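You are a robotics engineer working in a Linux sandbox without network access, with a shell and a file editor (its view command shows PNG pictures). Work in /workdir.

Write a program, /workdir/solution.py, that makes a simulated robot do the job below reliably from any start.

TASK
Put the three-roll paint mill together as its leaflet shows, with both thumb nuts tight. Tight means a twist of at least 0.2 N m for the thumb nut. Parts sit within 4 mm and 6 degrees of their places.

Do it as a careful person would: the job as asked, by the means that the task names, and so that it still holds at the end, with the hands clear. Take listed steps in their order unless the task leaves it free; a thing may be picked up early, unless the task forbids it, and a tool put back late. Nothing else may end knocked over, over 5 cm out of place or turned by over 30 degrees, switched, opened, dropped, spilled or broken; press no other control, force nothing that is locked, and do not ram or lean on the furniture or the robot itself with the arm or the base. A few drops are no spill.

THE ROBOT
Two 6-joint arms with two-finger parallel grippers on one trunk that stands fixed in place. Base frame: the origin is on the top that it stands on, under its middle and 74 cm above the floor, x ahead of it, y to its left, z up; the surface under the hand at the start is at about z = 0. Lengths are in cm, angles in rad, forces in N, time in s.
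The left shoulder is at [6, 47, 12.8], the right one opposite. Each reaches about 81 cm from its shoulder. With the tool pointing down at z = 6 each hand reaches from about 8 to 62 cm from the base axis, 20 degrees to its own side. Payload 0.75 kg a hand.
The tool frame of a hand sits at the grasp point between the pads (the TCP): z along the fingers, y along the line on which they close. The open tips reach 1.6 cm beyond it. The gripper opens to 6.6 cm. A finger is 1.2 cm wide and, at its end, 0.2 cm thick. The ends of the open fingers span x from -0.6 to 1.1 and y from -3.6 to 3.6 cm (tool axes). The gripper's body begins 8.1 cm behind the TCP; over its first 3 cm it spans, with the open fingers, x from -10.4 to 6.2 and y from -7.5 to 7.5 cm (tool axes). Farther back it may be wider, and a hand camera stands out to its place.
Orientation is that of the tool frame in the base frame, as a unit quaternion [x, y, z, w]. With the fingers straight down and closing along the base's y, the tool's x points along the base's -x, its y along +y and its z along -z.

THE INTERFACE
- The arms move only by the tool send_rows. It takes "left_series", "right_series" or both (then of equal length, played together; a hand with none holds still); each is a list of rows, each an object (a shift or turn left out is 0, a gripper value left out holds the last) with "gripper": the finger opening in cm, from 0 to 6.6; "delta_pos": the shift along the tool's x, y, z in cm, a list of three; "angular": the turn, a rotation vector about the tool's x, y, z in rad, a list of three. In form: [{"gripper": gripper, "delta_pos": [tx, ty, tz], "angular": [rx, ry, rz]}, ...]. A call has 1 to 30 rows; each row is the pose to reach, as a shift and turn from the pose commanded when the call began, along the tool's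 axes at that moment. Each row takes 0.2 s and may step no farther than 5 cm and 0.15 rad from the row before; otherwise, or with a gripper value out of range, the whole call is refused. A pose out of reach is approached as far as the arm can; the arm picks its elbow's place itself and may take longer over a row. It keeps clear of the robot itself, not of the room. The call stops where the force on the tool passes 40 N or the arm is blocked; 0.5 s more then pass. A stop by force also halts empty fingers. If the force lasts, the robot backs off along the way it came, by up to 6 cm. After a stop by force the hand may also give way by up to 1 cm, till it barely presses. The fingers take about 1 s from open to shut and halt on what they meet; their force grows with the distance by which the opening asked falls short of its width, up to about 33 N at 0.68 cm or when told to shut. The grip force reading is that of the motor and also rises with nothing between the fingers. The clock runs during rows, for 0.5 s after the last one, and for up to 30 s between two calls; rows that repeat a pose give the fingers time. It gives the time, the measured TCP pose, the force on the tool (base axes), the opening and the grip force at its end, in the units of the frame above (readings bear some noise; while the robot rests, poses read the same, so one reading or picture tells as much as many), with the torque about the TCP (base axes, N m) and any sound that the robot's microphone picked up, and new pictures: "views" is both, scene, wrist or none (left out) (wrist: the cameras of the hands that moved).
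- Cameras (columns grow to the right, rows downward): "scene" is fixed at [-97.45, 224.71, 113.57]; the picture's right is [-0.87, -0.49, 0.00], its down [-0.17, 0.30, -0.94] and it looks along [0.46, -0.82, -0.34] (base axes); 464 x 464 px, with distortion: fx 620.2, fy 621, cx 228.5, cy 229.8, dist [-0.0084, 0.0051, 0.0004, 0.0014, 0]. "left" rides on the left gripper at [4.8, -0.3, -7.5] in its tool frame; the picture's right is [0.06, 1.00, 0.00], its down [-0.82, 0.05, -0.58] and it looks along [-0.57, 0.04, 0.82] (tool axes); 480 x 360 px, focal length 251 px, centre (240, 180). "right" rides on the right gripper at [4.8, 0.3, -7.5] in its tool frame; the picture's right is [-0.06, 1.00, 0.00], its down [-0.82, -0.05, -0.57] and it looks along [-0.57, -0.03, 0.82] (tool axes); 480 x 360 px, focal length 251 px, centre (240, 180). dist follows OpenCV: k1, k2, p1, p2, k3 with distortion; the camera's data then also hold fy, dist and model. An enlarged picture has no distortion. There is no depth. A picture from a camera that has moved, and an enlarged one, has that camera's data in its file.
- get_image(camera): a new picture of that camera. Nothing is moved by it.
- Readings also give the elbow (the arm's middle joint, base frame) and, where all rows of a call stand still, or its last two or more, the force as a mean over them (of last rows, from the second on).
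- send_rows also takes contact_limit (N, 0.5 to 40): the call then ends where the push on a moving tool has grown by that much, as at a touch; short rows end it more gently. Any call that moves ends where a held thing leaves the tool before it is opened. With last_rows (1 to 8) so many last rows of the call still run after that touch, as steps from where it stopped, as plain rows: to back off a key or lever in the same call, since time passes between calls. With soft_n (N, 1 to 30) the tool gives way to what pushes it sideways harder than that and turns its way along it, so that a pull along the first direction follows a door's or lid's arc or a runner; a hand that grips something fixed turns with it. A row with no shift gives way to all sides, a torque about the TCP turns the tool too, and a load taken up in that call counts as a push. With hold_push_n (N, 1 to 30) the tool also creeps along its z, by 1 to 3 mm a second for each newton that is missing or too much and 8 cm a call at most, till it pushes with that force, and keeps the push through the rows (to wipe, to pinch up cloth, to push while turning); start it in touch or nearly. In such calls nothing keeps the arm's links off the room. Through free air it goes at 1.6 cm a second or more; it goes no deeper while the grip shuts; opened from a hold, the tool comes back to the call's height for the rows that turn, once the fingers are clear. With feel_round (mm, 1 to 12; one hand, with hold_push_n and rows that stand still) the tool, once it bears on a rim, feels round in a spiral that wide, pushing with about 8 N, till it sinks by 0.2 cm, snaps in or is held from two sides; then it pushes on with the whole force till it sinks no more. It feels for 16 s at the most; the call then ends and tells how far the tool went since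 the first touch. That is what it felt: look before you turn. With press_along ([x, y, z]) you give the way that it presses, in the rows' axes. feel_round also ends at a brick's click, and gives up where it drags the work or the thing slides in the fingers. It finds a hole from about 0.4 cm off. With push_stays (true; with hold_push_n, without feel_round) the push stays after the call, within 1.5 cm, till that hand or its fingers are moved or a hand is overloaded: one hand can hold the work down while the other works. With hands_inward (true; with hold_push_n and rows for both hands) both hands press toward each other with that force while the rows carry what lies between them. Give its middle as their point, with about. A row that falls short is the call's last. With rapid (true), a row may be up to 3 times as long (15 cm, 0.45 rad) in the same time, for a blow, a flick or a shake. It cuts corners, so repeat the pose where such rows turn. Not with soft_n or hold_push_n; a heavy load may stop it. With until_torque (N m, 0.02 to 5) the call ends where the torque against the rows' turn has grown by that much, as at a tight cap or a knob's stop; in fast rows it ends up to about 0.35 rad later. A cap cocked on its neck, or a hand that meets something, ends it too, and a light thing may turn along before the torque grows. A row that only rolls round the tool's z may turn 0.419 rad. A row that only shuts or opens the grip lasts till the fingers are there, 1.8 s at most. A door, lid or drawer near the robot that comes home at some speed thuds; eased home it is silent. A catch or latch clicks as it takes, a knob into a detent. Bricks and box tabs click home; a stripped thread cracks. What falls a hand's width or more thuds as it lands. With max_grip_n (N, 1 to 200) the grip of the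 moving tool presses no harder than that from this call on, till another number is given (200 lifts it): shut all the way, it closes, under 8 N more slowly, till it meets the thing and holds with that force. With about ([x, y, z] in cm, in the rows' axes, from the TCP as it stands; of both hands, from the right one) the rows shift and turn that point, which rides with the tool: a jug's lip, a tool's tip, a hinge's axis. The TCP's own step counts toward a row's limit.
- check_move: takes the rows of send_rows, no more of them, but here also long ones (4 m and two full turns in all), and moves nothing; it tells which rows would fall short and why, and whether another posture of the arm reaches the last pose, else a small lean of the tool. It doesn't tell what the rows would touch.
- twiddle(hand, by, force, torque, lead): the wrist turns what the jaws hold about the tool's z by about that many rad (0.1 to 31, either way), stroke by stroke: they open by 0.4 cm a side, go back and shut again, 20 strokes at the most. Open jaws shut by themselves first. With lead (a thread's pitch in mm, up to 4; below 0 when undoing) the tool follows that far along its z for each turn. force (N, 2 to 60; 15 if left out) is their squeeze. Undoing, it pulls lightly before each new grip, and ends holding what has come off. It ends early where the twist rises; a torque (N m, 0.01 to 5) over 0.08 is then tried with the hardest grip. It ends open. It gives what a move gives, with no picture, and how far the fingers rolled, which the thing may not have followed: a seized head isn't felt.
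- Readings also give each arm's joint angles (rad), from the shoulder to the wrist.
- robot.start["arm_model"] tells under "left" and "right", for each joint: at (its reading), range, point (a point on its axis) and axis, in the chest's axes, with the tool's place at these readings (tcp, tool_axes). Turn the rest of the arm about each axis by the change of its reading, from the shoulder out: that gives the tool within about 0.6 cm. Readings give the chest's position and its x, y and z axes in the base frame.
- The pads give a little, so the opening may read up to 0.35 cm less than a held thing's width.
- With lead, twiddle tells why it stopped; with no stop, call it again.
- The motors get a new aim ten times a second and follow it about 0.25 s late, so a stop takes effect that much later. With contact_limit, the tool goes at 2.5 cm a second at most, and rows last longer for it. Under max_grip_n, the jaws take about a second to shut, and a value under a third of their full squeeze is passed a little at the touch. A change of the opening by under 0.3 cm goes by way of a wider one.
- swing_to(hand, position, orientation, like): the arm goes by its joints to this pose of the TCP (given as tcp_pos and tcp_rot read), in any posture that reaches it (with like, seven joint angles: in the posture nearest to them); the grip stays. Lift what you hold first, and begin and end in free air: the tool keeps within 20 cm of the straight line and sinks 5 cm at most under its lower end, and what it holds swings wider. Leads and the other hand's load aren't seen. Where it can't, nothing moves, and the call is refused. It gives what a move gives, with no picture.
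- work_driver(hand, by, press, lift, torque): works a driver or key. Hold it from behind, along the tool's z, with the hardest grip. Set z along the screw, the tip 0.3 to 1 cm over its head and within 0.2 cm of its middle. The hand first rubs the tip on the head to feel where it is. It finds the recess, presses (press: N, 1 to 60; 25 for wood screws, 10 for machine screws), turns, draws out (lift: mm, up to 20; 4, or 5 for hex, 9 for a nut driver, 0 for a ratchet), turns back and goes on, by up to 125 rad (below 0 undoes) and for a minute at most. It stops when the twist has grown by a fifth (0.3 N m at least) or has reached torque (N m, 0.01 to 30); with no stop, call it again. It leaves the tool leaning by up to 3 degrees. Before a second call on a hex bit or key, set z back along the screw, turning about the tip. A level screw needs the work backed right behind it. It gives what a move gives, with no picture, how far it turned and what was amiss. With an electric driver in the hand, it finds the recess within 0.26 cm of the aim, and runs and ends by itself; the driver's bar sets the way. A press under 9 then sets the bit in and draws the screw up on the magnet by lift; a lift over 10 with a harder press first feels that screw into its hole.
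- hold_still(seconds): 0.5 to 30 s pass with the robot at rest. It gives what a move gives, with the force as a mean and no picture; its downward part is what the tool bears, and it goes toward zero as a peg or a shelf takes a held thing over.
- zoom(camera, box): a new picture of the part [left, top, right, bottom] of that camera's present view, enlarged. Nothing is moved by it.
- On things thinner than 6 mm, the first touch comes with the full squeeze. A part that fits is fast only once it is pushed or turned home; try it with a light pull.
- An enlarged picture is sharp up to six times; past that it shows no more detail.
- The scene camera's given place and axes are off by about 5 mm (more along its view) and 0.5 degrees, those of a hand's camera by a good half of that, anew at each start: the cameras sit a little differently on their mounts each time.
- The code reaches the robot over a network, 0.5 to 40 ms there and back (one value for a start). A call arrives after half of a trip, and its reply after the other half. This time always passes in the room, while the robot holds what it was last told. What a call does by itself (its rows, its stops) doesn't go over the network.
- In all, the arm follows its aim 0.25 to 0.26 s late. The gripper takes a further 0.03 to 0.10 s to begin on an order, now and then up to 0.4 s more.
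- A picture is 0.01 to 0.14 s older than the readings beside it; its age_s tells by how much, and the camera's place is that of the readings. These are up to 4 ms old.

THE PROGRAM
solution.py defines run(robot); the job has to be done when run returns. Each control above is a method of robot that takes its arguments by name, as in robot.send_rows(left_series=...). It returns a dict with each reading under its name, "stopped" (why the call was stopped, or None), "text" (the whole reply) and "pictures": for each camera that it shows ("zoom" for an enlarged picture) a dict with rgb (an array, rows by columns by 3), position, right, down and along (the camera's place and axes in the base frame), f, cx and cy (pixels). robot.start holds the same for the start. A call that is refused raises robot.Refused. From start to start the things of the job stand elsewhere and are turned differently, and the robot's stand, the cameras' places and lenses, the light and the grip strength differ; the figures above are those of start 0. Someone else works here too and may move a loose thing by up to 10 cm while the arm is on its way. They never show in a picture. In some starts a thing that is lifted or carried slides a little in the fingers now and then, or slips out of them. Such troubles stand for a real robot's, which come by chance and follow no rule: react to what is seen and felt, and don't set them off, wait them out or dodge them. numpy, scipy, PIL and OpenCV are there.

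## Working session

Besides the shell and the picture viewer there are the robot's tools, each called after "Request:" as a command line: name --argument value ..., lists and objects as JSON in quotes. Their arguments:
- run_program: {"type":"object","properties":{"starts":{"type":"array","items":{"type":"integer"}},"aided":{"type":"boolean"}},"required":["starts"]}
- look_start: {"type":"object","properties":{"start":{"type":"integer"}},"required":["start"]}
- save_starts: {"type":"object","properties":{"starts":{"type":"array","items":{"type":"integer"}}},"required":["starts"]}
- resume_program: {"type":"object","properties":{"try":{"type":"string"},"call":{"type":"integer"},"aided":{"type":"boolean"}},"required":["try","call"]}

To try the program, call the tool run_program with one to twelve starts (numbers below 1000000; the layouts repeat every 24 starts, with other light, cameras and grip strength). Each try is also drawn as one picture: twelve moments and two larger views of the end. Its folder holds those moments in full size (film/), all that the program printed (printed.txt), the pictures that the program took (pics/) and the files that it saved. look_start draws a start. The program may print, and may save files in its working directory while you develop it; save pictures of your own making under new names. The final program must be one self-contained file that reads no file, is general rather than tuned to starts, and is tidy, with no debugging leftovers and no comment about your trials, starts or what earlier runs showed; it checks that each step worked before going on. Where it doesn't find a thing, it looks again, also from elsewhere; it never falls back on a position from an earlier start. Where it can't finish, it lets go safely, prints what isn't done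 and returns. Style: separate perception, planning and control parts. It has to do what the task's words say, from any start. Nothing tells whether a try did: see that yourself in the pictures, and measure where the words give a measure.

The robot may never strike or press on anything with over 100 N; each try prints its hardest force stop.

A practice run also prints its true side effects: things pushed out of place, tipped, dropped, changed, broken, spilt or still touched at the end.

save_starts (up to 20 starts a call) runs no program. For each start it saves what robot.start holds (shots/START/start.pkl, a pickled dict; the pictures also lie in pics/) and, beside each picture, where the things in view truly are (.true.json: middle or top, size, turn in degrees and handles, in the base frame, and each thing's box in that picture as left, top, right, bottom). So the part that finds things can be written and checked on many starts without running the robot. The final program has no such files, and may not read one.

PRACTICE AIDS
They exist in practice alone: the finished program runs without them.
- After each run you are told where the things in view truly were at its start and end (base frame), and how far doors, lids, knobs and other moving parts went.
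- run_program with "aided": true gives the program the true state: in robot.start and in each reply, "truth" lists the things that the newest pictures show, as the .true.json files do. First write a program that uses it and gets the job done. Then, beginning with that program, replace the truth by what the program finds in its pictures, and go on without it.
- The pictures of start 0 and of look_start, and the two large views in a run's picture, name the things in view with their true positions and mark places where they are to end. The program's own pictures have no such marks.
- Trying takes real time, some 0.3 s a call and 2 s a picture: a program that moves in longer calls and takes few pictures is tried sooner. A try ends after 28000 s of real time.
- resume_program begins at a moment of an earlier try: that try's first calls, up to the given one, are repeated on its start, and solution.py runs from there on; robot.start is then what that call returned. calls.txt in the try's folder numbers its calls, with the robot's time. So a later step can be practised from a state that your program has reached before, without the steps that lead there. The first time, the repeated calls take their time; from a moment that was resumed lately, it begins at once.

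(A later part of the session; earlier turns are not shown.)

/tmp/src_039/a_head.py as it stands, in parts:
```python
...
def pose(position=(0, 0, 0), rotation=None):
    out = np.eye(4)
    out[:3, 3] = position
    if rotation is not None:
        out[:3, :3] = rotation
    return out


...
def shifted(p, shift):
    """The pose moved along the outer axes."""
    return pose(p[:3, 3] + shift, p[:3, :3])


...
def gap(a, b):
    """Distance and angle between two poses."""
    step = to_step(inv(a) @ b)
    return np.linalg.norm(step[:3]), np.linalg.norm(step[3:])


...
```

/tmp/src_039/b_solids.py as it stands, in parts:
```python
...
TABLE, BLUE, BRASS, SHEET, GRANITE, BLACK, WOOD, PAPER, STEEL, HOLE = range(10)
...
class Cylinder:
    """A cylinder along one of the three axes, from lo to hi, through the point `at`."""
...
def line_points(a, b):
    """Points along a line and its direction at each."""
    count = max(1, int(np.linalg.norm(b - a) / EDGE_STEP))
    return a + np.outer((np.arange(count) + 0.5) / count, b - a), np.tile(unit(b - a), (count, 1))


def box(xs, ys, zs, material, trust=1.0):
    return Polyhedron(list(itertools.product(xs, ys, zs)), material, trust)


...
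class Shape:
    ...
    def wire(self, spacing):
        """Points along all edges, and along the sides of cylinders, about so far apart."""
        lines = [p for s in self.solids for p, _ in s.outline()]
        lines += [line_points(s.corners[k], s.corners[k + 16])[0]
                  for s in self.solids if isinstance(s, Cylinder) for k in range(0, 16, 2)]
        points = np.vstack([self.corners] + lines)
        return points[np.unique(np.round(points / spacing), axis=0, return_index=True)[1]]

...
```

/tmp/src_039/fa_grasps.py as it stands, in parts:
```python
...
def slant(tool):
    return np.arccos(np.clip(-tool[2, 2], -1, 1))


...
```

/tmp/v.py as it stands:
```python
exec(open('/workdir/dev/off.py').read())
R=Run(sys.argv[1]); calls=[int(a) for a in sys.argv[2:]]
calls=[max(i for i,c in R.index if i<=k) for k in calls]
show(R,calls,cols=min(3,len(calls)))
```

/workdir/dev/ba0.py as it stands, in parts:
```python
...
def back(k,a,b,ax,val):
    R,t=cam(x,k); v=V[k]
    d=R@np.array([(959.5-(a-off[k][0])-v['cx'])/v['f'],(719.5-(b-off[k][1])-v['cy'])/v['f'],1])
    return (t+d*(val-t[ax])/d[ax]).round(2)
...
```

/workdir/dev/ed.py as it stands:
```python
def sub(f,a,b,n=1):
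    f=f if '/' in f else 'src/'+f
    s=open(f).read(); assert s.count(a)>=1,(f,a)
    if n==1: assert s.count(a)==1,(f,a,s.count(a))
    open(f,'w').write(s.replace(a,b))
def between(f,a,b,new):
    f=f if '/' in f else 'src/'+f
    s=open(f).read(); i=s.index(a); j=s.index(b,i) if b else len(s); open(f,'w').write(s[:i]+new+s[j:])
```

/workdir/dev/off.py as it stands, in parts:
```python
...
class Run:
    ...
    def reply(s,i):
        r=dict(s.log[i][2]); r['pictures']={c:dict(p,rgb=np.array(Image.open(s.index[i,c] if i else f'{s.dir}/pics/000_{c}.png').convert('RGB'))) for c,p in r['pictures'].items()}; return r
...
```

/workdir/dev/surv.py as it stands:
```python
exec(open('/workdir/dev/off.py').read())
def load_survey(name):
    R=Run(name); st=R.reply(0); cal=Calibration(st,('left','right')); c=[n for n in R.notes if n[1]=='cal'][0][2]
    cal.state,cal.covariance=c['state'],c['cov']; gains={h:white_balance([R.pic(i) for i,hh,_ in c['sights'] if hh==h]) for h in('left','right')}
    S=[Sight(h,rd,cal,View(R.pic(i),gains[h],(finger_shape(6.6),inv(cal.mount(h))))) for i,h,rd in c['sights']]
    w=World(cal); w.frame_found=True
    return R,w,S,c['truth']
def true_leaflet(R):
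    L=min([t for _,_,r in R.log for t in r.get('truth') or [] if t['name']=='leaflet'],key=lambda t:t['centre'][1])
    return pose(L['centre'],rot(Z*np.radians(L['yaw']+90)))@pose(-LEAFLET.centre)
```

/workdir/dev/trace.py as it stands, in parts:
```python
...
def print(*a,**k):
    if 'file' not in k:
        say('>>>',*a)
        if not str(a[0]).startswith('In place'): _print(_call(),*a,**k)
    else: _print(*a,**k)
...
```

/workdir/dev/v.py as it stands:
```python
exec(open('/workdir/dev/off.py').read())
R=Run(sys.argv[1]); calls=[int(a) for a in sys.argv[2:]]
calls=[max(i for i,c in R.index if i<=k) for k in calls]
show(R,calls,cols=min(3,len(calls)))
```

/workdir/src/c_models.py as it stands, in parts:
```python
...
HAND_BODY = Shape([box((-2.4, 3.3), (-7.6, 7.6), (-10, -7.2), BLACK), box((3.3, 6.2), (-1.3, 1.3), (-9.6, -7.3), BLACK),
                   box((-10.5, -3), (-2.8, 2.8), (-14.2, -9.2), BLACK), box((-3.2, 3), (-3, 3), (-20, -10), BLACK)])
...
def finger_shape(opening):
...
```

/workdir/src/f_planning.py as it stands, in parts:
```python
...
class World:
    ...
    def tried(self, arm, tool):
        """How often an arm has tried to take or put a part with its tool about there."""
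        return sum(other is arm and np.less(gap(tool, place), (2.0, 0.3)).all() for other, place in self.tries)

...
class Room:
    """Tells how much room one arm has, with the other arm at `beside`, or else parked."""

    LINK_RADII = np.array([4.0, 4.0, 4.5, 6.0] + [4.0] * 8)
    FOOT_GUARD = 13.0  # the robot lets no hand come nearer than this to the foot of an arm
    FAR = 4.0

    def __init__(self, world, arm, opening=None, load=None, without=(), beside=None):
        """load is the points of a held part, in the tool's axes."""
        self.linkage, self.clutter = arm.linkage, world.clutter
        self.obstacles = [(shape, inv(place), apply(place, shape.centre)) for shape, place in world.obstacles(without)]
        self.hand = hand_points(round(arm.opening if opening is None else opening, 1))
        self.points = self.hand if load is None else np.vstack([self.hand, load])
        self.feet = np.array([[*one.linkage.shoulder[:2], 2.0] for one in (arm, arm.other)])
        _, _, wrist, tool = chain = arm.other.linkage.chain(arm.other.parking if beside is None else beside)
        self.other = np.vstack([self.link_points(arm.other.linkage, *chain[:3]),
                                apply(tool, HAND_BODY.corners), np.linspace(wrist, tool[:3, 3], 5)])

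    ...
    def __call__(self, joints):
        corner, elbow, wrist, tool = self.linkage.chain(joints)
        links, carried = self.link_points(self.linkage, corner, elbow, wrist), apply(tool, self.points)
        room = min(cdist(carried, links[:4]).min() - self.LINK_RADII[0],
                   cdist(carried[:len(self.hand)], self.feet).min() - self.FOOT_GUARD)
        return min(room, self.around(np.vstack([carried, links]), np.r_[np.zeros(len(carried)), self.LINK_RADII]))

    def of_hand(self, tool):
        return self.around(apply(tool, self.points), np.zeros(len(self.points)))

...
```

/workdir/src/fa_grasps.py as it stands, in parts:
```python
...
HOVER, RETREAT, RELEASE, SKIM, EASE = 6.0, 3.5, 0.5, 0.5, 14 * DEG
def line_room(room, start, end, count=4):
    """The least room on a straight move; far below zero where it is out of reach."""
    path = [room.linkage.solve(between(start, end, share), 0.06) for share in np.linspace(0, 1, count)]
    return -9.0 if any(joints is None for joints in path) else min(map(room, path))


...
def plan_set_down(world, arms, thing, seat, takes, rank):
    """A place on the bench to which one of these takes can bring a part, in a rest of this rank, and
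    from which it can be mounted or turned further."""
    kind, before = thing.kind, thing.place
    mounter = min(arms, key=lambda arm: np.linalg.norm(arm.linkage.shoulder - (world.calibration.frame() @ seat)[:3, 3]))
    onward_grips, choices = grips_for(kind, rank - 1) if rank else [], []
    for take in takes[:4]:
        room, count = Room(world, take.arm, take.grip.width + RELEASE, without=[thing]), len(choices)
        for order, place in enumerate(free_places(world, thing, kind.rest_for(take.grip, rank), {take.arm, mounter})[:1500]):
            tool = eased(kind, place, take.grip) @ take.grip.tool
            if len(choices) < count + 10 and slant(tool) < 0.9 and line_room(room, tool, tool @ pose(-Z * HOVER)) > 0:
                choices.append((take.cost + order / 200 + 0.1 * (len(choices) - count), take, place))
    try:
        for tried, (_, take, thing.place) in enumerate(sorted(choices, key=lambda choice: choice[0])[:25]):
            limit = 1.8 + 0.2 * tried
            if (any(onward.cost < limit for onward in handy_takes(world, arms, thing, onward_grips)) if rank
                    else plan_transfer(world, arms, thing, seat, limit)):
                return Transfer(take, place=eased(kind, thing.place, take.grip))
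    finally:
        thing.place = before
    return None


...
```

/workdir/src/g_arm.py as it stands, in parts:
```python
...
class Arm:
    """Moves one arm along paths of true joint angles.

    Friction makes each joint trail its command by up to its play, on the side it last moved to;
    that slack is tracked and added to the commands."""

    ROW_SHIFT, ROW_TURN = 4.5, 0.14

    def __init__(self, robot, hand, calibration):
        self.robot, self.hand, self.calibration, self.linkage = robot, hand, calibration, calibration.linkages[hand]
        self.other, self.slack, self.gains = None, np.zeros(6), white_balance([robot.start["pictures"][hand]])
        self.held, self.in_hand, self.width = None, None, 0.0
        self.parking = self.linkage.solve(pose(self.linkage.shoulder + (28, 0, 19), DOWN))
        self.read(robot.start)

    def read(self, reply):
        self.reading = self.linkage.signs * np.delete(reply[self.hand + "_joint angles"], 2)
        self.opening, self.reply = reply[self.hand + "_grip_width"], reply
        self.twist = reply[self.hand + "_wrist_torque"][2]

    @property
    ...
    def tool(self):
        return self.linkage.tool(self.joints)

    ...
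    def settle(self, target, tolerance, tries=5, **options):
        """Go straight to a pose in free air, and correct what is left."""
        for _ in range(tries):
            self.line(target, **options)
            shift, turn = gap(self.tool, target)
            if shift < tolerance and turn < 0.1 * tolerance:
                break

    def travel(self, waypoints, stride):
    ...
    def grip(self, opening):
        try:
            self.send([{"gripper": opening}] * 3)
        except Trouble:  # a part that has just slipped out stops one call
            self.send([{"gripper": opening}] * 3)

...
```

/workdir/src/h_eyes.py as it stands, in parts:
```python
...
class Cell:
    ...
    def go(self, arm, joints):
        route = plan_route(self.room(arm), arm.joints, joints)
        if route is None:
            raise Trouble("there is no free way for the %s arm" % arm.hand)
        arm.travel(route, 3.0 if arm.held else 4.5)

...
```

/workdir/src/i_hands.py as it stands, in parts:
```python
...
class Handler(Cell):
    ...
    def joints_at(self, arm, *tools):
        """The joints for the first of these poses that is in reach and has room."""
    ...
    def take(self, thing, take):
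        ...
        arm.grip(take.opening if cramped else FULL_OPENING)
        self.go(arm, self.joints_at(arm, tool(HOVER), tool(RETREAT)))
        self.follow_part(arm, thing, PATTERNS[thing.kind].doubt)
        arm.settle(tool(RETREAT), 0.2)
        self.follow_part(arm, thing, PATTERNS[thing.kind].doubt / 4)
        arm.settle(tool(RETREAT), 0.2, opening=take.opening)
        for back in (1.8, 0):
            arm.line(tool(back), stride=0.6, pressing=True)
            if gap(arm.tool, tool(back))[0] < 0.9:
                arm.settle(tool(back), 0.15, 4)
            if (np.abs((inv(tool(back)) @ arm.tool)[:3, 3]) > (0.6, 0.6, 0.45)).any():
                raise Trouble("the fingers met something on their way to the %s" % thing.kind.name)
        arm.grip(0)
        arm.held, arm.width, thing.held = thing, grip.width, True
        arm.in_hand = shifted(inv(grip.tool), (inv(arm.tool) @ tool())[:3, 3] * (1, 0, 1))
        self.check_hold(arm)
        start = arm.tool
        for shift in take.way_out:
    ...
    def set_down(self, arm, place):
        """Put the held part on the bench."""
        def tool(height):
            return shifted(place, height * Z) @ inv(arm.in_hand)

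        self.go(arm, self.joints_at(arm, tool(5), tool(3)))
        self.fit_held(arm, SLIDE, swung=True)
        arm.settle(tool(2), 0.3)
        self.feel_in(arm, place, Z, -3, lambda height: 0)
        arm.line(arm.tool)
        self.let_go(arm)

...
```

View /workdir/runs/040_start1/film/11_1274s.png

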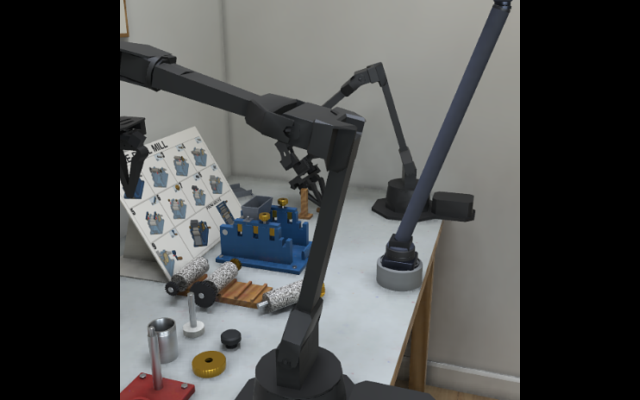

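View /tmp/m1.png

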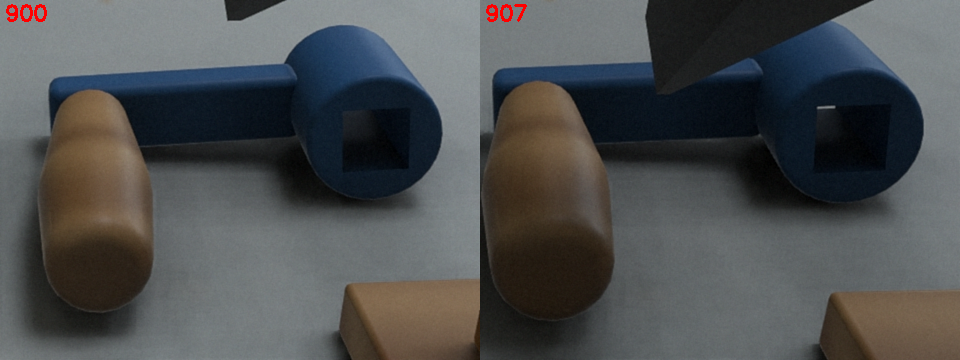

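```bash
cd /workdir; sed -n 75,119p src/c_models.py; grep -n "def distance" -A22 src/b_solids.py | head -90
```

```text
                  Cylinder(1, -4.7, -0.88, 0.77, WOOD, (0, 0, -4.43), 0.4),
                  box((-0.56, 0.56), (-2.01, 0.01), (-0.56, 0.56), HOLE, 0.5)])


def post_shape():
    """The wooden post on which the crank waits, in the crank's axes."""
    return Shape([box((-0.89, 0.89), (0.02, 1.38), (-6.48, 1.5), WOOD), box((-2, 2), (-1.2, 2), (-7.25, -6.48), WOOD)])


def rack_shape():
    """The ribbed board that rolls may lie on."""
    return Shape([box((-10.4, 10.4), (-3.55, 3.55), (0, 1.4), WOOD)]
                 + [box((x - 0.3, x + 0.3), (-3.55, 3.55), (1.4, 2.05), WOOD, 0.5) for x in np.linspace(-9, 9, 6)])


FRAME, POST, RACK = frame_shape(), post_shape(), rack_shape()

# The hand, in the tool's axes.  A finger is given by its sections: z, x from and to, and y from
# and to, measured outward from the pad.
FULL_OPENING, FINGERTIP, FINGER_MIDDLE = 6.6, 1.6, 0.4
FINGER_SECTIONS = [(FINGERTIP, 0.0, 0.98, -0.03, 0.12), (-2.0, -1.6, 1.58, 0.46, 2.07), (-3.3, -2.2, 2.3, 0.6, 2.8),
                   (-4.7, -2.8, 2.8, 0.75, 3.0), (-7.3, -2.4, 2.2, 0.9, 3.0)]
HAND_BODY = Shape([box((-2.4, 3.3), (-7.6, 7.6), (-10, -7.2), BLACK), box((3.3, 6.2), (-1.3, 1.3), (-9.6, -7.3), BLACK),
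                   box((-10.5, -3), (-2.8, 2.8), (-14.2, -9.2), BLACK), box((-3.2, 3), (-3, 3), (-20, -10), BLACK)])


@functools.lru_cache(None)
def finger_shape(opening):
    solids = []
    for side in (-1, 1):
        rings = [[(x, side * (opening / 2 + y), z) for x in (x0, x1) for y in (y0, y1)]
                 for z, x0, x1, y0, y1 in FINGER_SECTIONS]
        solids += [Polyhedron(a + b, BLACK, trust=float(a is rings[0])) for a, b in itertools.pairwise(rings)]
    return Shape(solids)


@functools.lru_cache(None)
def hand_points(opening):
    """Points on the fingers and the gripper's body, for collision checks.  The fingers' shape is
    generous, for masking them in pictures; they are a tenth slimmer."""
    fingers = finger_shape(opening)
    fine, coarse = fingers.wire(0.45), fingers.wire(1.2)
    points = np.vstack([fine[fine[:, 2] > -2], coarse[coarse[:, 2] <= -2]])
    points[:, 1] = 0.9 * points[:, 1] + 0.05 * opening * np.sign(points[:, 1])
    return np.vstack([points, HAND_BODY.wire(2.0)])
107:    def distance(self, points, far):
108-        """How far each point is from the shape at least (below 0 inside); exact only under `far`."""
109-        distance = (np.abs(points - self.centre) - self.half).max(1)
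110-        near = np.flatnonzero(distance < far)
111-        if len(near):
112-            beyond = self.planes[:, :3] @ points[near].T + self.planes[:, 3:]
113-            distance[near] = np.maximum(distance[near], np.maximum.reduceat(beyond, self.first_planes).min(0))
114-        return distance
115-
116-    def cast(self, eye, rays):
117-        """For each ray the length (in ray lengths) to the first hit, its material and its normal."""
118-        depth, material, normal = np.full(len(rays), np.inf), np.full(len(rays), TABLE), np.zeros((len(rays), 3))
119-        for solid in self.solids:
120-            hit = _hit_cylinder if isinstance(solid, Cylinder) else _hit_polyhedron
121-            index, length, facing = hit(solid, eye, rays)
122-            nearer = length < depth[index]
123-            index = index[nearer]
124-            depth[index], material[index], normal[index] = length[nearer], solid.material, facing[nearer]
125-        return depth, material, normal
126-
127-
128-def _hit_polyhedron(solid, eye, rays):
129-    normals = solid.planes[:, :3]
```

```bash
cd /workdir; for r in runs/03[4-9]_start*; do echo "== $r"; grep -E ">>> Trouble|thud" $r/trace.txt | cut -c1-150 | head -8; done; echo; grep -E "chute" runs/040_start1/trace.txt | cut -c1-200 | tail -12; grep -E "nut" runs/040_start0/trace.txt | cut -c1-170 | tail -22
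```

```text
== runs/034_start0
415 >>> Trouble: the fingers read 0.0 cm, which is not the thumb nut
== runs/034_start10
86 >>> Trouble: the fingers read 0.0 cm, which is not the black-gear roll
119 >>> Trouble: the right arm was stopped on its way: stopped in row 16 (right hand): the held thing left the tool; the commanded pose is now the mea
== runs/034_start15
74 >>> Trouble: the black-gear roll does not show where it was
500 >>> Trouble: the fingers read 0.0 cm, which is not the thumb nut
540 >>> Trouble: the fingers read 0.0 cm, which is not the thumb nut
559 >>> Trouble: the thumb nut is not where it was
== runs/034_start16
141 >>> Trouble: the fingers met something on their way to the brass-gear roll
301 >>> Trouble: a move leads out of the left arm's reach
== runs/034_start2
162 >>> Trouble: the fingers met something on their way to the brass-gear roll
== runs/034_start3
== runs/034_start4
== runs/034_start9
== runs/035_start16
== runs/035_start2
== runs/036_start1
== runs/036_start10
469 >>> Trouble: stopped in row 2 (right hand): the held thing left the tool
498 >>> Trouble: stopped in row 6 (left hand): the held thing left the tool
521 >>> Trouble: the thumb nut does not show where it was
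695 >>> Trouble: stopped in row 9 (left hand): the held thing left the tool
== runs/036_start3
107 >>> Trouble: no hand can get at the black-gear roll
== runs/036_start5
88 >>> Trouble: the fingers read 1.8 cm, which is not the two-gear roll
118 >>> Trouble: the fingers read 4.7 cm, which is not the two-gear roll
156 >>> Trouble: the fingers read 4.7 cm, which is not the two-gear roll
808 >>> Trouble: stopped in row 15 (right hand): the held thing left the tool
829 >>> Trouble: the hopper does not show where it was
845 >>> Trouble: the hopper is not where it was
896 >>> Trouble: the hopper is not where it was
== runs/037_start5
== runs/038_start10
600 >>> Trouble: stopped in row 11 (left hand): the held thing left the tool
620 >>> Trouble: stopped in row 11 (left hand): the held thing left the tool
641 >>> Trouble: stopped in row 19 (left hand): the held thing left the tool
662 >>> Trouble: stopped in row 15 (left hand): the held thing left the tool
== runs/039_start10
594 >>> Trouble: the fingers read 0.0 cm, which is not the thumb nut
595 >>> Trouble: stopped in row 2 (right hand): the held thing left the tool
615 >>> Trouble: the thumb nut is not where it was
721 >>> Trouble: no thumb nut is to be seen

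794 TAKE apron chute right slant 0 at [-3.8   4.36  0.2 ] open 2.2800000000000002 cost 0.0 out [[0.0, 0.0, 5.0]]
818 DROPPED apron chute from [ 53.33 -43.49   8.84] true [62.9, -45.3, 0.9] y143 t0
818 >>> Trouble: the fingers read 0.0 cm, which is not the apron chute
829   refind apron chute True [0.6] [ 61.47 -45.31   1.43] y142 up [0. 0. 1.] moved 8.2 true [62.9, -45.3, 0.9] y143 t0
829 >>> Trouble: no hand can get at the apron chute
837   refind apron chute False [0] [ 61.47 -45.31   1.43] y142 up [0. 0. 1.] moved 0.0 true [62.9, -45.3, 0.9] y143 t0
841   refind apron chute True [0.54] [ 61.63 -45.42   1.08] y142 up [-0. -0.  1.] moved 0.4 true [62.9, -45.3, 0.9] y143 t0
841 >>> Trouble: no hand can get at the apron chute
849   refind apron chute False [0] [ 61.63 -45.42   1.08] y142 up [-0. -0.  1.] moved 0.0 true [62.9, -45.3, 0.9] y143 t0
853   refind apron chute True [0.5] [ 61.69 -45.31   1.04] y142 up [-0. -0.  1.] moved 0.1 true [62.9, -45.3, 0.9] y143 t0
853 >>> Trouble: no hand can get at the apron chute
853 >>> FAILED apron chute
292 TAKE thumb nut right slant 19 at [0.   0.21 0.44] open 4.5600000000000005 cost 0.7 out [[0.0, 0.0, 5.0]]
321 DROPPED thumb nut from [49.29 -5.34  8.47] true [49.6, -0.3, 0.8] y-125 t180
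321 >>> Trouble: the fingers read 0.0 cm, which is not the thumb nut
333   refind thumb nut True [0.5, 0.81] [49.37 -1.23  0.77] y-79 up [ 0.  0. -1.] moved 4.3 true [49.6, -0.3, 0.8] y-125 t180
333 TAKE thumb nut left slant 38 at [0.   0.03 1.04] open 4.5600000000000005 cost 1.3 out [[0.0, 0.0, 5.0]]
368   PUT thumb nut true [7.8, 16.3, 1.2] y90 t90
375   refind thumb nut True [0, 0.72] [ 7.82 16.07  1.29] y89 up [-1. -0. -0.] moved 0.5 true [7.8, 16.3, 1.2] y90 t90
375 TAKE thumb nut left slant 38 at [ 0.35 -0.    0.72] open 4.5600000000000005 cost 0.7 out [[0.0, 0.0, 5.0]]
405   PUT thumb nut true [8.0, 16.4, 0.8] y68 t0
411   refind thumb nut True [0.76, 0.75] [ 8.04 16.16  0.86] y-90 up [ 0. -0.  1.] moved 0.3 true [8.0, 16.4, 0.8] y68 t0
411 TAKE thumb nut left slant 0 at [0.  0.  0.3] open 4.5600000000000005 cost 0.2 out [[0.0, 0.0, 5.0]]
464 >>> In place thumb nut
472   refind thumb nut True [0.75] [ 25.36 -23.83   0.76] y-89 up [-0.  0.  1.] moved 0.1 true [25.7, -23.3, 0.8] y88 t0
472 TAKE thumb nut right slant 0 at [0.  0.  0.3] open 4.5600000000000005 cost 0.4 out [[0.0, 0.0, 5.0]]
492 DROPPED thumb nut from [ 23.05 -20.22   9.28] true [21.8, -19.3, 1.2] y87 t90
492 >>> Trouble: the fingers read 0.0 cm, which is not the thumb nut
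503   refind thumb nut True [0, 0.62] [ 21.48 -19.78   1.26] y-95 up [-1.  0. -0.] moved 1.2 true [21.8, -19.3, 1.2] y87 t90
503 TAKE thumb nut right slant 38 at [0.35 0.   0.72] open 4.5600000000000005 cost 0.7 out [[0.0, 0.0, 5.0]]
531   PUT thumb nut true [8.1, -17.6, 0.8] y-66 t0
538   refind thumb nut True [0.76, 0.74] [  7.9  -17.95   0.78] y-90 up [-0.  0.  1.] moved 0.2 true [8.1, -17.6, 0.8] y-66 t0
538 TAKE thumb nut right slant 0 at [0.  0.  0.3] open 4.5600000000000005 cost 0.3 out [[0.0, 0.0, 5.0]]
586 >>> In place thumb nutgrep: runs/035_start16/trace.txt: No such file or directory
grep: runs/035_start2/trace.txt: No such file or directory
grep: runs/037_start5/trace.txt: No such file or directory
```

```bash
cd /workdir; python3 dev/v.py 040_start1 889 891 893; sed -n 1,106p src/b_solids.py
```

```text
# ======================================================================================
# Models
# ======================================================================================

TABLE, BLUE, BRASS, SHEET, GRANITE, BLACK, WOOD, PAPER, STEEL, HOLE = range(10)
EDGE_STEP = 0.1


class Polyhedron:
    """The convex hull of some corners.  trust is the weight of its edges in a fit."""

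    def __init__(self, corners, material, trust=1.0):
        self.corners, self.material, self.trust = np.array(corners, float), material, trust
        planes = []
        for plane in ConvexHull(self.corners).equations:
            if not any(np.allclose(plane, other, atol=1e-6) for other in planes):
                planes.append(plane)
        self.planes = np.array(planes)
        on_plane = np.abs(self.corners @ self.planes[:, :3].T + self.planes[:, 3]) < 1e-6
        self.edges = [(self.corners[i], self.corners[j])
                      for i, j in itertools.combinations(range(len(self.corners)), 2)
                      if (on_plane[i] & on_plane[j]).sum() >= 2]

    def outline(self):
        return [line_points(a, b) for a, b in self.edges]


class Cylinder:
    """A cylinder along one of the three axes, from lo to hi, through the point `at`."""

    def __init__(self, axis, lo, hi, radius, material, at=(0, 0, 0), trust=1.0):
        self.axis, self.radius, self.material, self.trust = np.eye(3)[axis], radius, material, trust
        self.base = np.array(at, float)
        self.base[axis], self.length = min(lo, hi), abs(hi - lo)
        self.across = np.eye(3)[[(axis + 1) % 3, (axis + 2) % 3]]
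        self.corners = np.vstack([p for p, _ in self.outline(16)])
        outward = unit(self.corners[:16] - self.base)
        normals = np.vstack([outward, -self.axis, self.axis])
        self.planes = np.column_stack([normals, -(normals @ self.base) - np.r_[[radius] * 16, 0, self.length]])

    def outline(self, count=None):
        count = count or max(12, int(2 * np.pi * self.radius / EDGE_STEP))
        a = np.arange(count) * 2 * np.pi / count
        out = np.column_stack([np.cos(a), np.sin(a)]) @ self.across
        return [(self.base + end * self.axis + self.radius * out, np.cross(self.axis, out))
                for end in (0, self.length)]

    def contour(self, eye):
        """The two lines along which an eye at that place sees the side end."""
        out = eye - self.base
        out = out - (out @ self.axis) * self.axis
        cosine = self.radius / (np.linalg.norm(out) + 1e-9)
        if cosine >= 1 or self.length < 2 * EDGE_STEP:
            return []
        out = unit(out)
        side = np.sqrt(1 - cosine ** 2) * np.cross(self.axis, out)
        feet = [self.base + self.radius * (cosine * out + sign * side) for sign in (-1, 1)]
        return [line_points(foot, foot + self.length * self.axis) for foot in feet]


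def line_points(a, b):
    """Points along a line and its direction at each."""
    count = max(1, int(np.linalg.norm(b - a) / EDGE_STEP))
    return a + np.outer((np.arange(count) + 0.5) / count, b - a), np.tile(unit(b - a), (count, 1))


def box(xs, ys, zs, material, trust=1.0):
    return Polyhedron(list(itertools.product(xs, ys, zs)), material, trust)


def prism(axis, lo, hi, outline, material, trust=1.0):
    """A convex outline, given in the two other coordinates, drawn out along an axis."""
    return Polyhedron([np.insert(np.array(p, float), axis, end) for p in outline for end in (lo, hi)],
                      material, trust)


class Shape:
    """A rigid thing made of convex solids: it gives its edges and can be hit by rays."""

    def __init__(self, solids):
        self.solids = solids
        self.corners = np.vstack([s.corners for s in solids])
        self.centre, self.half = (self.corners.max(0) + self.corners.min(0)) / 2, np.ptp(self.corners, axis=0) / 2
        self.radius = np.linalg.norm(self.corners - self.centre, axis=1).max()
        self.fixed_edges = self._gather([(s, s.outline()) for s in solids if s.trust > 0])
        self.planes = np.vstack([s.planes for s in solids])
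        self.first_planes = np.cumsum([0] + [len(s.planes) for s in solids[:-1]])

    @staticmethod
    def _gather(lines_of_solids):
        rows = [np.column_stack([p, t, np.full(len(p), s.trust)]) for s, lines in lines_of_solids for p, t in lines]
        return np.vstack(rows) if rows else np.zeros((0, 7))

    def edges(self, eye):
        """Rows of point, direction and trust for all edges and contours, hidden ones too."""
        contours = [(s, s.contour(eye)) for s in self.solids if isinstance(s, Cylinder) and s.trust > 0]
        return np.vstack([self.fixed_edges, self._gather(contours)])

    def wire(self, spacing):
        """Points along all edges, and along the sides of cylinders, about so far apart."""
        lines = [p for s in self.solids for p, _ in s.outline()]
        lines += [line_points(s.corners[k], s.corners[k + 16])[0]
                  for s in self.solids if isinstance(s, Cylinder) for k in range(0, 16, 2)]
        points = np.vstack([self.corners] + lines)
        return points[np.unique(np.round(points / spacing), axis=0, return_index=True)[1]]
```

View /tmp/m0.png

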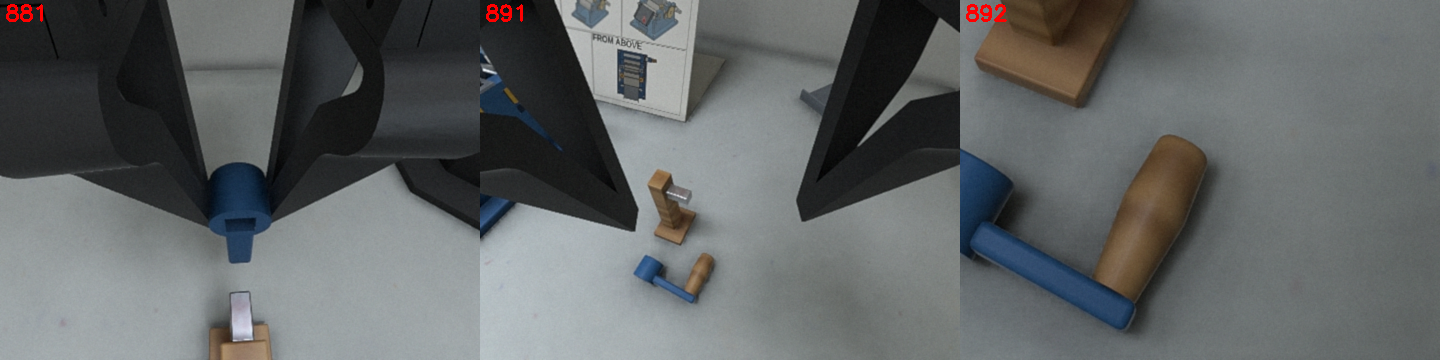

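```bash
cd /workdir; cp -r src /tmp/src_040; cat dev/ed.py; cat dev/plan_all.py; cat dev/why.py
```

```text
def sub(f,a,b,n=1):
    f=f if '/' in f else 'src/'+f
    s=open(f).read(); assert s.count(a)>=1,(f,a)
    if n==1: assert s.count(a)==1,(f,a,s.count(a))
    open(f,'w').write(s.replace(a,b))
def between(f,a,b,new):
    f=f if '/' in f else 'src/'+f
    s=open(f).read(); i=s.index(a); j=s.index(b,i) if b else len(s); open(f,'w').write(s[:i]+new+s[j:])
exec(open('/workdir/dev/surv.py').read())
class R0:
    def __init__(s,st): s.start=st
def surveyed(n):
    f=f'/tmp/w{n}.pkl'; R,w,S,T=load_survey('025_start'+n); c=Cell(R0(R.reply(0))); c.calibration.state=w.calibration.state; w=c.world; w.frame_found=True
    if not os.path.exists(f):
        c.survey(S); pickle.dump(([(t.kind.name,t.place) for t in w.things],[w.fixtures.get(k) for k in (POST,LEAFLET,RACK)],w.clutter.__dict__),open(f,'wb'))
    th,fx,cd=pickle.load(open(f,'rb')); w.fixtures={k:p for k,p in zip((POST,LEAFLET,RACK),fx) if p is not None}; w.things=[Thing(KINDS[k],p) for k,p in th]; w.clutter=Clutter.__new__(Clutter); w.clutter.__dict__=cd
    return c,w,T
def desc(w,th,tr):
    t=tr.take; tool=th.place@t.grip.tool; P=apply(tool,hand_points(round(t.opening,1))); cd=w.clutter.distance(P).min()
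    return '%s%d/%d%s%s%s%s'%(t.arm.hand[0],np.degrees(slant(tool)),np.degrees(slant((tr.seat if tr.seat is not None else tr.place)@t.grip.tool)),'s%.1f'%tr.short if tr.short else '','' if t.cost<0.1 else '!%.1f'%t.cost,'c%.1f'%cd if cd<0.6 else '','w' if len(t.way_out)>1 and th.kind is not CRANK else '')
if __name__=='__main__' and 'plan_all' in sys.argv[0]:
  for n in sys.argv[1:]:
    c,w,T=surveyed(n); out=[str(w.fixtures[RACK][:3,3].round(1)) if RACK in w.fixtures else 'NORACK']; t0=time.time()
    for th in w.loose():
        if on_frame(w,th):
            tr=plan_relay(w,c.arms,th,th.kind.seats[0])
            if tr is None:
                tr=plan_slide(w,c.arms,th); out.append('SLIDE:'+(desc(w,th,tr)+str((tr.place-th.place)[:2,3].round(1))+'%d'%((heading(tr.place)-heading(th.place))/DEG) if tr else 'NONE'))
                if tr: th.place=tr.place; tr=plan_relay(w,c.arms,th,th.kind.seats[0])
            out.append('CLEAR:'+(desc(w,th,tr)+str(tr.place[:2,3].round()) if tr else 'NONE'))
            if tr: th.place=tr.place
    for k in LEAFLET_ORDER:
        for seat in k.seats:
            ths=w.loose(k); trs=[(plan_transfer(w,c.arms,th,seat),th) for th in ths]; trs=[x for x in trs if x[0]] or trs
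            tr,th=trs[0]
            if tr is None:
                tr=plan_relay(w,c.arms,th,seat)
                if tr is None: out.append('NONE:%s%s'%(k.name,th.place[:2,3].round())); th.seat=seat; continue
                out.append('RELAY:'+k.name[:5]+desc(w,th,tr)+str(tr.place[:2,3].round())); th.place=tr.place; tr=plan_transfer(w,c.arms,th,seat)
            out.append(desc(w,th,tr)); th.seat=tr.seat
    print(n,' '.join(out),'%.0fs'%(time.time()-t0),flush=True)
exec(open('/workdir/dev/plan_all.py').read())
def why(c,arm,th,g,op=None):
    w=c.world; tool=th.place@g.tool; q=arm.linkage.solve(tool,0.06)
    if q is None: return 'reach'
    room=Room(w,arm,op or g.width+0.9,without=[th]); corner,elbow,wrist,t=arm.linkage.chain(q)
    P=apply(t,room.points); L=room.link_points(arm.linkage,corner,elbow,wrist)
    names={k.shape:k.name for k in LEAFLET_ORDER}; names.update({FRAME:'frame',LEAFLET:'leaf',WALLS:'wall',POST:'post',TRUNK:'trunk',ARM_BASE:'base'})
    d=[(round(s.distance(apply(i,P),4).min(),2),names[s],room.points[s.distance(apply(i,P),4).argmin()].round(1).tolist()) for s,i,_ in room.obstacles]+[(round((s.distance(apply(i,L),9)-room.LINK_RADII).min(),2),'L'+names[s],0) for s,i,_ in room.obstacles]+[(round(w.clutter.distance(P).min(),2),'clutter',0)]
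    return min(d)
if __name__=='__main__':
    c,w,T=surveyed('4')
    print(w.leaflet[:3,3],w.calibration.state[:3])
    for k in LEAFLET_ORDER[:5]:
        for th,seat in zip(w.loose(k),k.seats): th.seat=seat
    th=w.loose(HOPPER)[0]; print(th.place[:3,3],heading(th.place)/DEG)
    for arm in c.arms:
        for g in HOPPER.grips: print(arm.hand,round(g.cost,2),why(c,arm,th,g))
```

```bash
cd /workdir; (python3 dev/plan_all.py 0 1 2 3 4 5 > /tmp/pa_old1.txt 2>&1; python3 dev/plan_all.py 9 10 14 15 16 19 > /tmp/pa_old2.txt 2>&1) ; nproc; cat /tmp/pa_old1.txt /tmp/pa_old2.txt
cat > /tmp/e.py <<'E'
exec(open('dev/ed.py').read())
sub('c_models.py','Cylinder(1, -4.7, -0.88, 0.77, WOOD','Cylinder(1, -4.7, -0.88, 0.68, WOOD')
sub('c_models.py','''box((-2, 2), (-1.2, 2), (-7.25, -6.48), WOOD)])''','''box((-2, 2), (-1.2, 2), (-7.25, -6.48), WOOD),
                  box((-0.48, 0.48), (-2, 0.02), (-0.48, 0.48), STEEL, 0)])''')
between('c_models.py','''    """Points on the fingers and the gripper's body''',None,'''    """Points on and between the fingers and all through the gripper's body, for collision checks.
    The fingers' shape is generous, for masking them in pictures; they are a tenth slimmer."""
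    fingers = finger_shape(opening)
    fine, coarse = fingers.wire(0.45), fingers.wire(1.2)
    points = np.vstack([fine[fine[:, 2] > -2], coarse[coarse[:, 2] <= -2]])
    points[:, 1] = 0.9 * points[:, 1] + 0.05 * opening * np.sign(points[:, 1])
    gap_points = list(itertools.product([0], np.linspace(-0.3, 0.3, 3) * opening, (-3.5, -5.5)))
    return np.vstack([points, gap_points] + [solid.lattice(2.4) for solid in HAND_BODY.solids])
''')
sub('b_solids.py','''        return [line_points(a, b) for a, b in self.edges]
''','''        return [line_points(a, b) for a, b in self.edges]

    def lattice(self, spacing):
        """Points that fill its bounding box, at most so far apart."""
        ranges = zip(self.corners.min(0), self.corners.max(0))
        return list(itertools.product(*(np.linspace(lo, hi, 2 + int((hi - lo) / spacing)) for lo, hi in ranges)))
''')
sub('f_planning.py','''        self.points = self.hand if load is None else np.vstack([self.hand, load])
''','''        self.points = self.hand if load is None else np.vstack([self.hand, load])
        self.radii = self.BODY_BERTH * (self.points[:, 2] < -7)
''')
sub('f_planning.py','np.r_[np.zeros(len(carried)), self.LINK_RADII]','np.r_[self.radii, self.LINK_RADII]')
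sub('f_planning.py','np.zeros(len(self.points)))','self.radii)')
sub('f_planning.py','    FAR = 4.0\n','    BODY_BERTH, FAR = 0.6, 4.0\n')
E
python3 /tmp/e.py; python3 dev/plan_all.py 0 1 2 3 4 5 9 10 14 15 16 19
```

```text
2
0 [34.9 17.1  0. ] l0/14!0.1 r2/0s1.6 l0/29s0.3 r0/0 r0/0 r0/0!0.4 RELAY:thumbr19/19!0.9[  8. -18.] r0/0!0.4 r1/0 r0/29 r0/0!0.7 3s
1 [32.4 17.5  0. ] l1/14 l18/14s1.7 l0/29s0.3 r0/0 r0/0 l0/0!0.4 r0/0!0.4 r0/0 r0/29 r0/0!0.7 2s
2 [35.   7.9  0. ] r2/0 RELAY:brassl2/0[10.  1.] r14/14s1.0 r1/29s0.2 r0/0 r0/0 r0/0!0.3 r0/0!0.4 r1/0!0.2 r0/29 r0/0!0.7 4s
3 [34.4 17.9  0.1] SLIDE:l16/16!0.9[-2.  -0.1]14 CLEAR:r1/0!2.3[ 10. -13.] l0/14 r3/0s1.6 r0/29s0.3 r0/0 r0/0 r0/0!0.4 r0/0!0.4 r0/0 r0/29 r0/0!0.7 17s
4 [35.1 13.1  0.1] RELAY:two-gl0/0!1.8[10.  2.] r14/0 r4/14s1.0 l30/44!1.1 r14/14 r0/0 r0/0!0.4 r0/0!0.4 r0/0!0.4 r0/29 r0/0!0.7 3s
5 [35.1 17.9  0. ] l0/14!0.2 r4/0s1.6 l15/29s0.3!0.3 r0/0 r0/0 r0/0!0.4 r0/0!0.4 r0/0 r0/29!0.3w r0/0!0.7 2s
9 [34.1 17.8  0. ] RELAY:two-gl4/0!1.9[10.  2.] r14/0 r2/0s1.6!0.3 l1/29s0.3!1.2 r0/0 r0/0 l0/0!0.4 r0/0!0.4 r1/0 r0/29 r0/0!0.7 4s
10 [34.1 17.7  0.1] CLEAR:r3/0!2.2w[  8. -23.] l3/14 l17/14s1.7 r0/29s0.3 r0/0 r0/0 r0/0!0.4 r0/0!0.4 r0/0!0.1 r0/29 r0/0!0.7 4s
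14 [34.4 17.8  0. ] l1/14 r12/21s1.2 l14/14s1.0 r0/0 r0/0 r0/0!0.4 r0/0!0.4 r0/0 r0/29 r0/0!0.7 2s
15 [34.4 17.5  0. ] CLEAR:l1/0!2.3[12. -1.] l2/14 r15/0s1.6!0.3 r0/29s0.3 r0/0 r14/14!0.3w r0/0!0.4 r0/0!0.8 r1/0 r0/29 r0/0!0.7 2s
16 [34.8 17.3  0. ] l0/14 r15/0s1.6!0.3w l0/29s0.3!0.7 r0/0 RELAY:bearil14/14!0.8w[12.  0.] r0/0 r0/0!0.4 r0/0!0.4 r1/0 r0/29 r0/0!0.7 3s
19 [34.6 17.3  0.1] l3/14 l16/14s1.7!2.5 l0/29s0.3 l0/0 r0/0 r0/0!0.4 r0/0!0.4 r0/0 r0/29 r0/0!0.7 1s
0 [34.9 17.1  0. ] l0/14!0.1 r2/0s1.6 l0/29s0.3 r0/0 r0/0 r0/0!0.4 NONE:thumb nut[49. -3.] r1/0 r0/29 r0/0!0.7 2s
1 [32.4 17.5  0. ] l1/14 l18/14s1.7 l0/29s0.3 r0/0 r0/0 l0/0!0.4 r0/0!0.4 r0/0 r0/29 r0/0!0.7 3s
2 [35.   7.9  0. ] r2/0 RELAY:brassl2/0[10.  1.] r14/14s1.0 r1/29s0.2 r0/0 r0/0 r0/0!0.3 r0/0!0.4 r1/0!0.2 r0/29 r0/0!0.7 4s
3 [34.4 17.9  0.1] SLIDE:l16/16!0.9[-2.  -0.1]14 CLEAR:r1/0!2.3[ 10. -13.] l0/14 r3/0s1.6 r0/29s0.3 r0/0 r0/0 r0/0!0.4 r0/0!0.4 r0/0 r0/29 r0/0!0.7 16s
4 [35.1 13.1  0.1] RELAY:two-gl0/0!1.8[10.  2.] r14/0 r4/14s1.0 l30/44!1.1 r14/14 r0/0 r0/0!0.7 r0/0!0.4 r0/0!0.4 r0/29 r0/0!0.7 3s
5 [35.1 17.9  0. ] l0/14!0.2 r4/0s1.6 l30/51!0.2c0.6 r0/0 r0/0 r0/0!0.4 r0/0!0.6 r0/0 r0/29!0.3w r0/0!0.7 2s
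9 [34.1 17.8  0. ] RELAY:two-gl4/0!1.9[10.  2.] r14/0 r2/0s1.6!0.3 l1/29s0.3!1.2 r0/0 r0/0 l0/0!0.4 r0/0!0.4 r1/0 r0/29 r0/0!0.7 3s
10 [34.1 17.7  0.1] CLEAR:r3/0!2.3w[  8. -23.] l3/14 l17/14s1.7 r0/29s0.3 r0/0 r0/0 r0/0!0.4 r0/0!0.4 r0/0!0.1 r0/29 r0/0!0.7 6s
14 [34.4 17.8  0. ] l1/14 r12/21s1.2 l20/46 r0/0 r0/0 r0/0!0.4 r0/0!0.4 r0/0 r0/29 r0/0!0.7 3s
15 [34.4 17.5  0. ] CLEAR:l1/0!2.3[12. -1.] l2/14 r15/0s1.6!0.3 r0/29s0.3 r0/0 r14/14!2.5w r0/0!0.8 RELAY:thumbr19/19!0.7[  8. -22.] r0/0!0.4 r1/0 r0/29 r0/0!0.7 4s
16 [34.8 17.3  0. ] l0/14 r15/0s1.6!0.3w l0/29s0.3!0.7 r0/0 RELAY:bearil14/14!0.8w[12.  0.] r0/0 r0/0!0.4 r0/0!0.4 r1/0 r0/29 r0/0!0.7 3s
19 [34.6 17.3  0.1] l3/14 l16/14s1.7!2.5 l0/29s0.3 l0/0 r0/0 r0/0!0.4 r0/0!0.4 r0/0 r0/29 r0/0!0.7 1s
```

```bash
cd /workdir; cat > /tmp/e.py <<'E'
exec(open('dev/ed.py').read())
sub('f_planning.py','self.radii = self.BODY_BERTH * (self.points[:, 2] < -7)','self.radii = berth * (self.points[:, 2] < -7)')
sub('f_planning.py','    BODY_BERTH, FAR = 0.6, 4.0\n','    FAR = 4.0\n')
sub('f_planning.py','''without=(), beside=None):
        """load is the points of a held part, in the tool's axes."""''','''without=(), beside=None, berth=0.0):
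        """load is the points of a held part, in the tool's axes; berth is added round the gripper's body."""''')
sub('fa_grasps.py','''        room, count = Room(world, take.arm, take.grip.width + RELEASE, without=[thing]), len(choices)
''','''        room, count = Room(world, take.arm, take.grip.width + RELEASE, without=[thing], berth=1.5), len(choices)
''')
sub('fa_grasps.py','''            if len(choices) < count + 10 and slant(tool) < 0.9 and line_room(room, tool, tool @ pose(-Z * HOVER)) > 0:
''','''            if len(choices) < count + 10 and slant(tool) < 0.9 and not world.tried(take.arm, tool) and all(
                    line_room(room, tool, shifted(tool, HOVER * way)) > 0 for way in (Z, -tool[:3, 2])):
''')
sub('i_hands.py','''        self.go(arm, self.joints_at(arm, tool(5), tool(3)))
        self.fit_held''','''        self.world.tries.append((arm, tool(0)))
        self.go(arm, self.joints_at(arm, tool(5), tool(3)))
        self.fit_held''')
sub('g_arm.py','''        self.twist = reply[self.hand + "_wrist_torque"][2]
''','''        self.twist, self.force = reply[self.hand + "_wrist_torque"][2], np.linalg.norm(reply[self.hand + "_wrist_force"])
''')
sub('g_arm.py','''        """Go straight to a pose in free air, and correct what is left."""
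''','''        """Go straight to a pose in free air, and correct what is left unless something holds the tool back."""
''')
sub('g_arm.py','''            if shift < tolerance and turn < 0.1 * tolerance:
                break
''','''            if shift < tolerance and turn < 0.1 * tolerance or self.force > self.HELD_BACK:
                break
''')
sub('g_arm.py','''    ROW_SHIFT, ROW_TURN = 4.5, 0.14
''','''    ROW_SHIFT, ROW_TURN = 4.5, 0.14
    HELD_BACK = 22.0  # more force than friction explains
''')
sub('i_hands.py','''            if gap(arm.tool, tool(back))[0] < 0.9:
''','''            if gap(arm.tool, tool(back))[0] < 0.9 and arm.force < arm.HELD_BACK:
''')
E
python3 /tmp/e.py; python3 dev/plan_all.py 0 1 2 3 4 5 9 10 14 15 16 19 > /tmp/pa_new.txt; cat /tmp/pa_old1.txt /tmp/pa_old2.txt | sed 's/ [0-9]*s$//' > /tmp/o.txt; sed 's/ [0-9]*s$//' /tmp/pa_new.txt | diff /tmp/o.txt - | grep '^>'
cat > /tmp/b.py <<'E'
exec(open('/workdir/dev/off.py').read())
F=[]
for run in ['036_start1','036_start3','040_start0','040_start9']:
    R=Run(run)
    for i,(n,kw,r) in enumerate(R.log):
        for h in('left','right'):
            if h+'_series' in kw and len(kw[h+'_series'])<=3 and 'delta_pos' in kw[h+'_series'][0] and r[h+'_tcp_pos'][2]>14: F.append(np.linalg.norm(r[h+'_wrist_force']))
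print(len(F),np.percentile(F,[50,90,97,99,100]))
E
python3 /tmp/b.py
```

```text
> 2 [35.   7.9  0. ] r2/0 RELAY:brassl2/0[12.  3.] r0/14s1.0 r1/29s0.2 r0/0 r0/0 r0/0!0.3 r0/0!0.4 r1/0!0.2 r0/29 r0/0!0.7
> 5 [35.1 17.9  0. ] l0/14!0.2 r4/0s1.6 l15/14s1.0!0.9c0.2 r0/0 r0/0 r0/0!0.4 r0/0!0.4 r0/0 r0/29!0.3w r0/0!0.7
> 15 [34.4 17.5  0. ] CLEAR:l1/0!2.3[12.  1.] l2/14 r15/0s1.6!0.3 r0/14s1.0 r0/0 r14/14!0.3w r0/0!0.4 r0/0!0.8 r1/0 r0/29 r0/0!0.7
137 [ 6.86 12.72 15.66 17.06 17.36]
```

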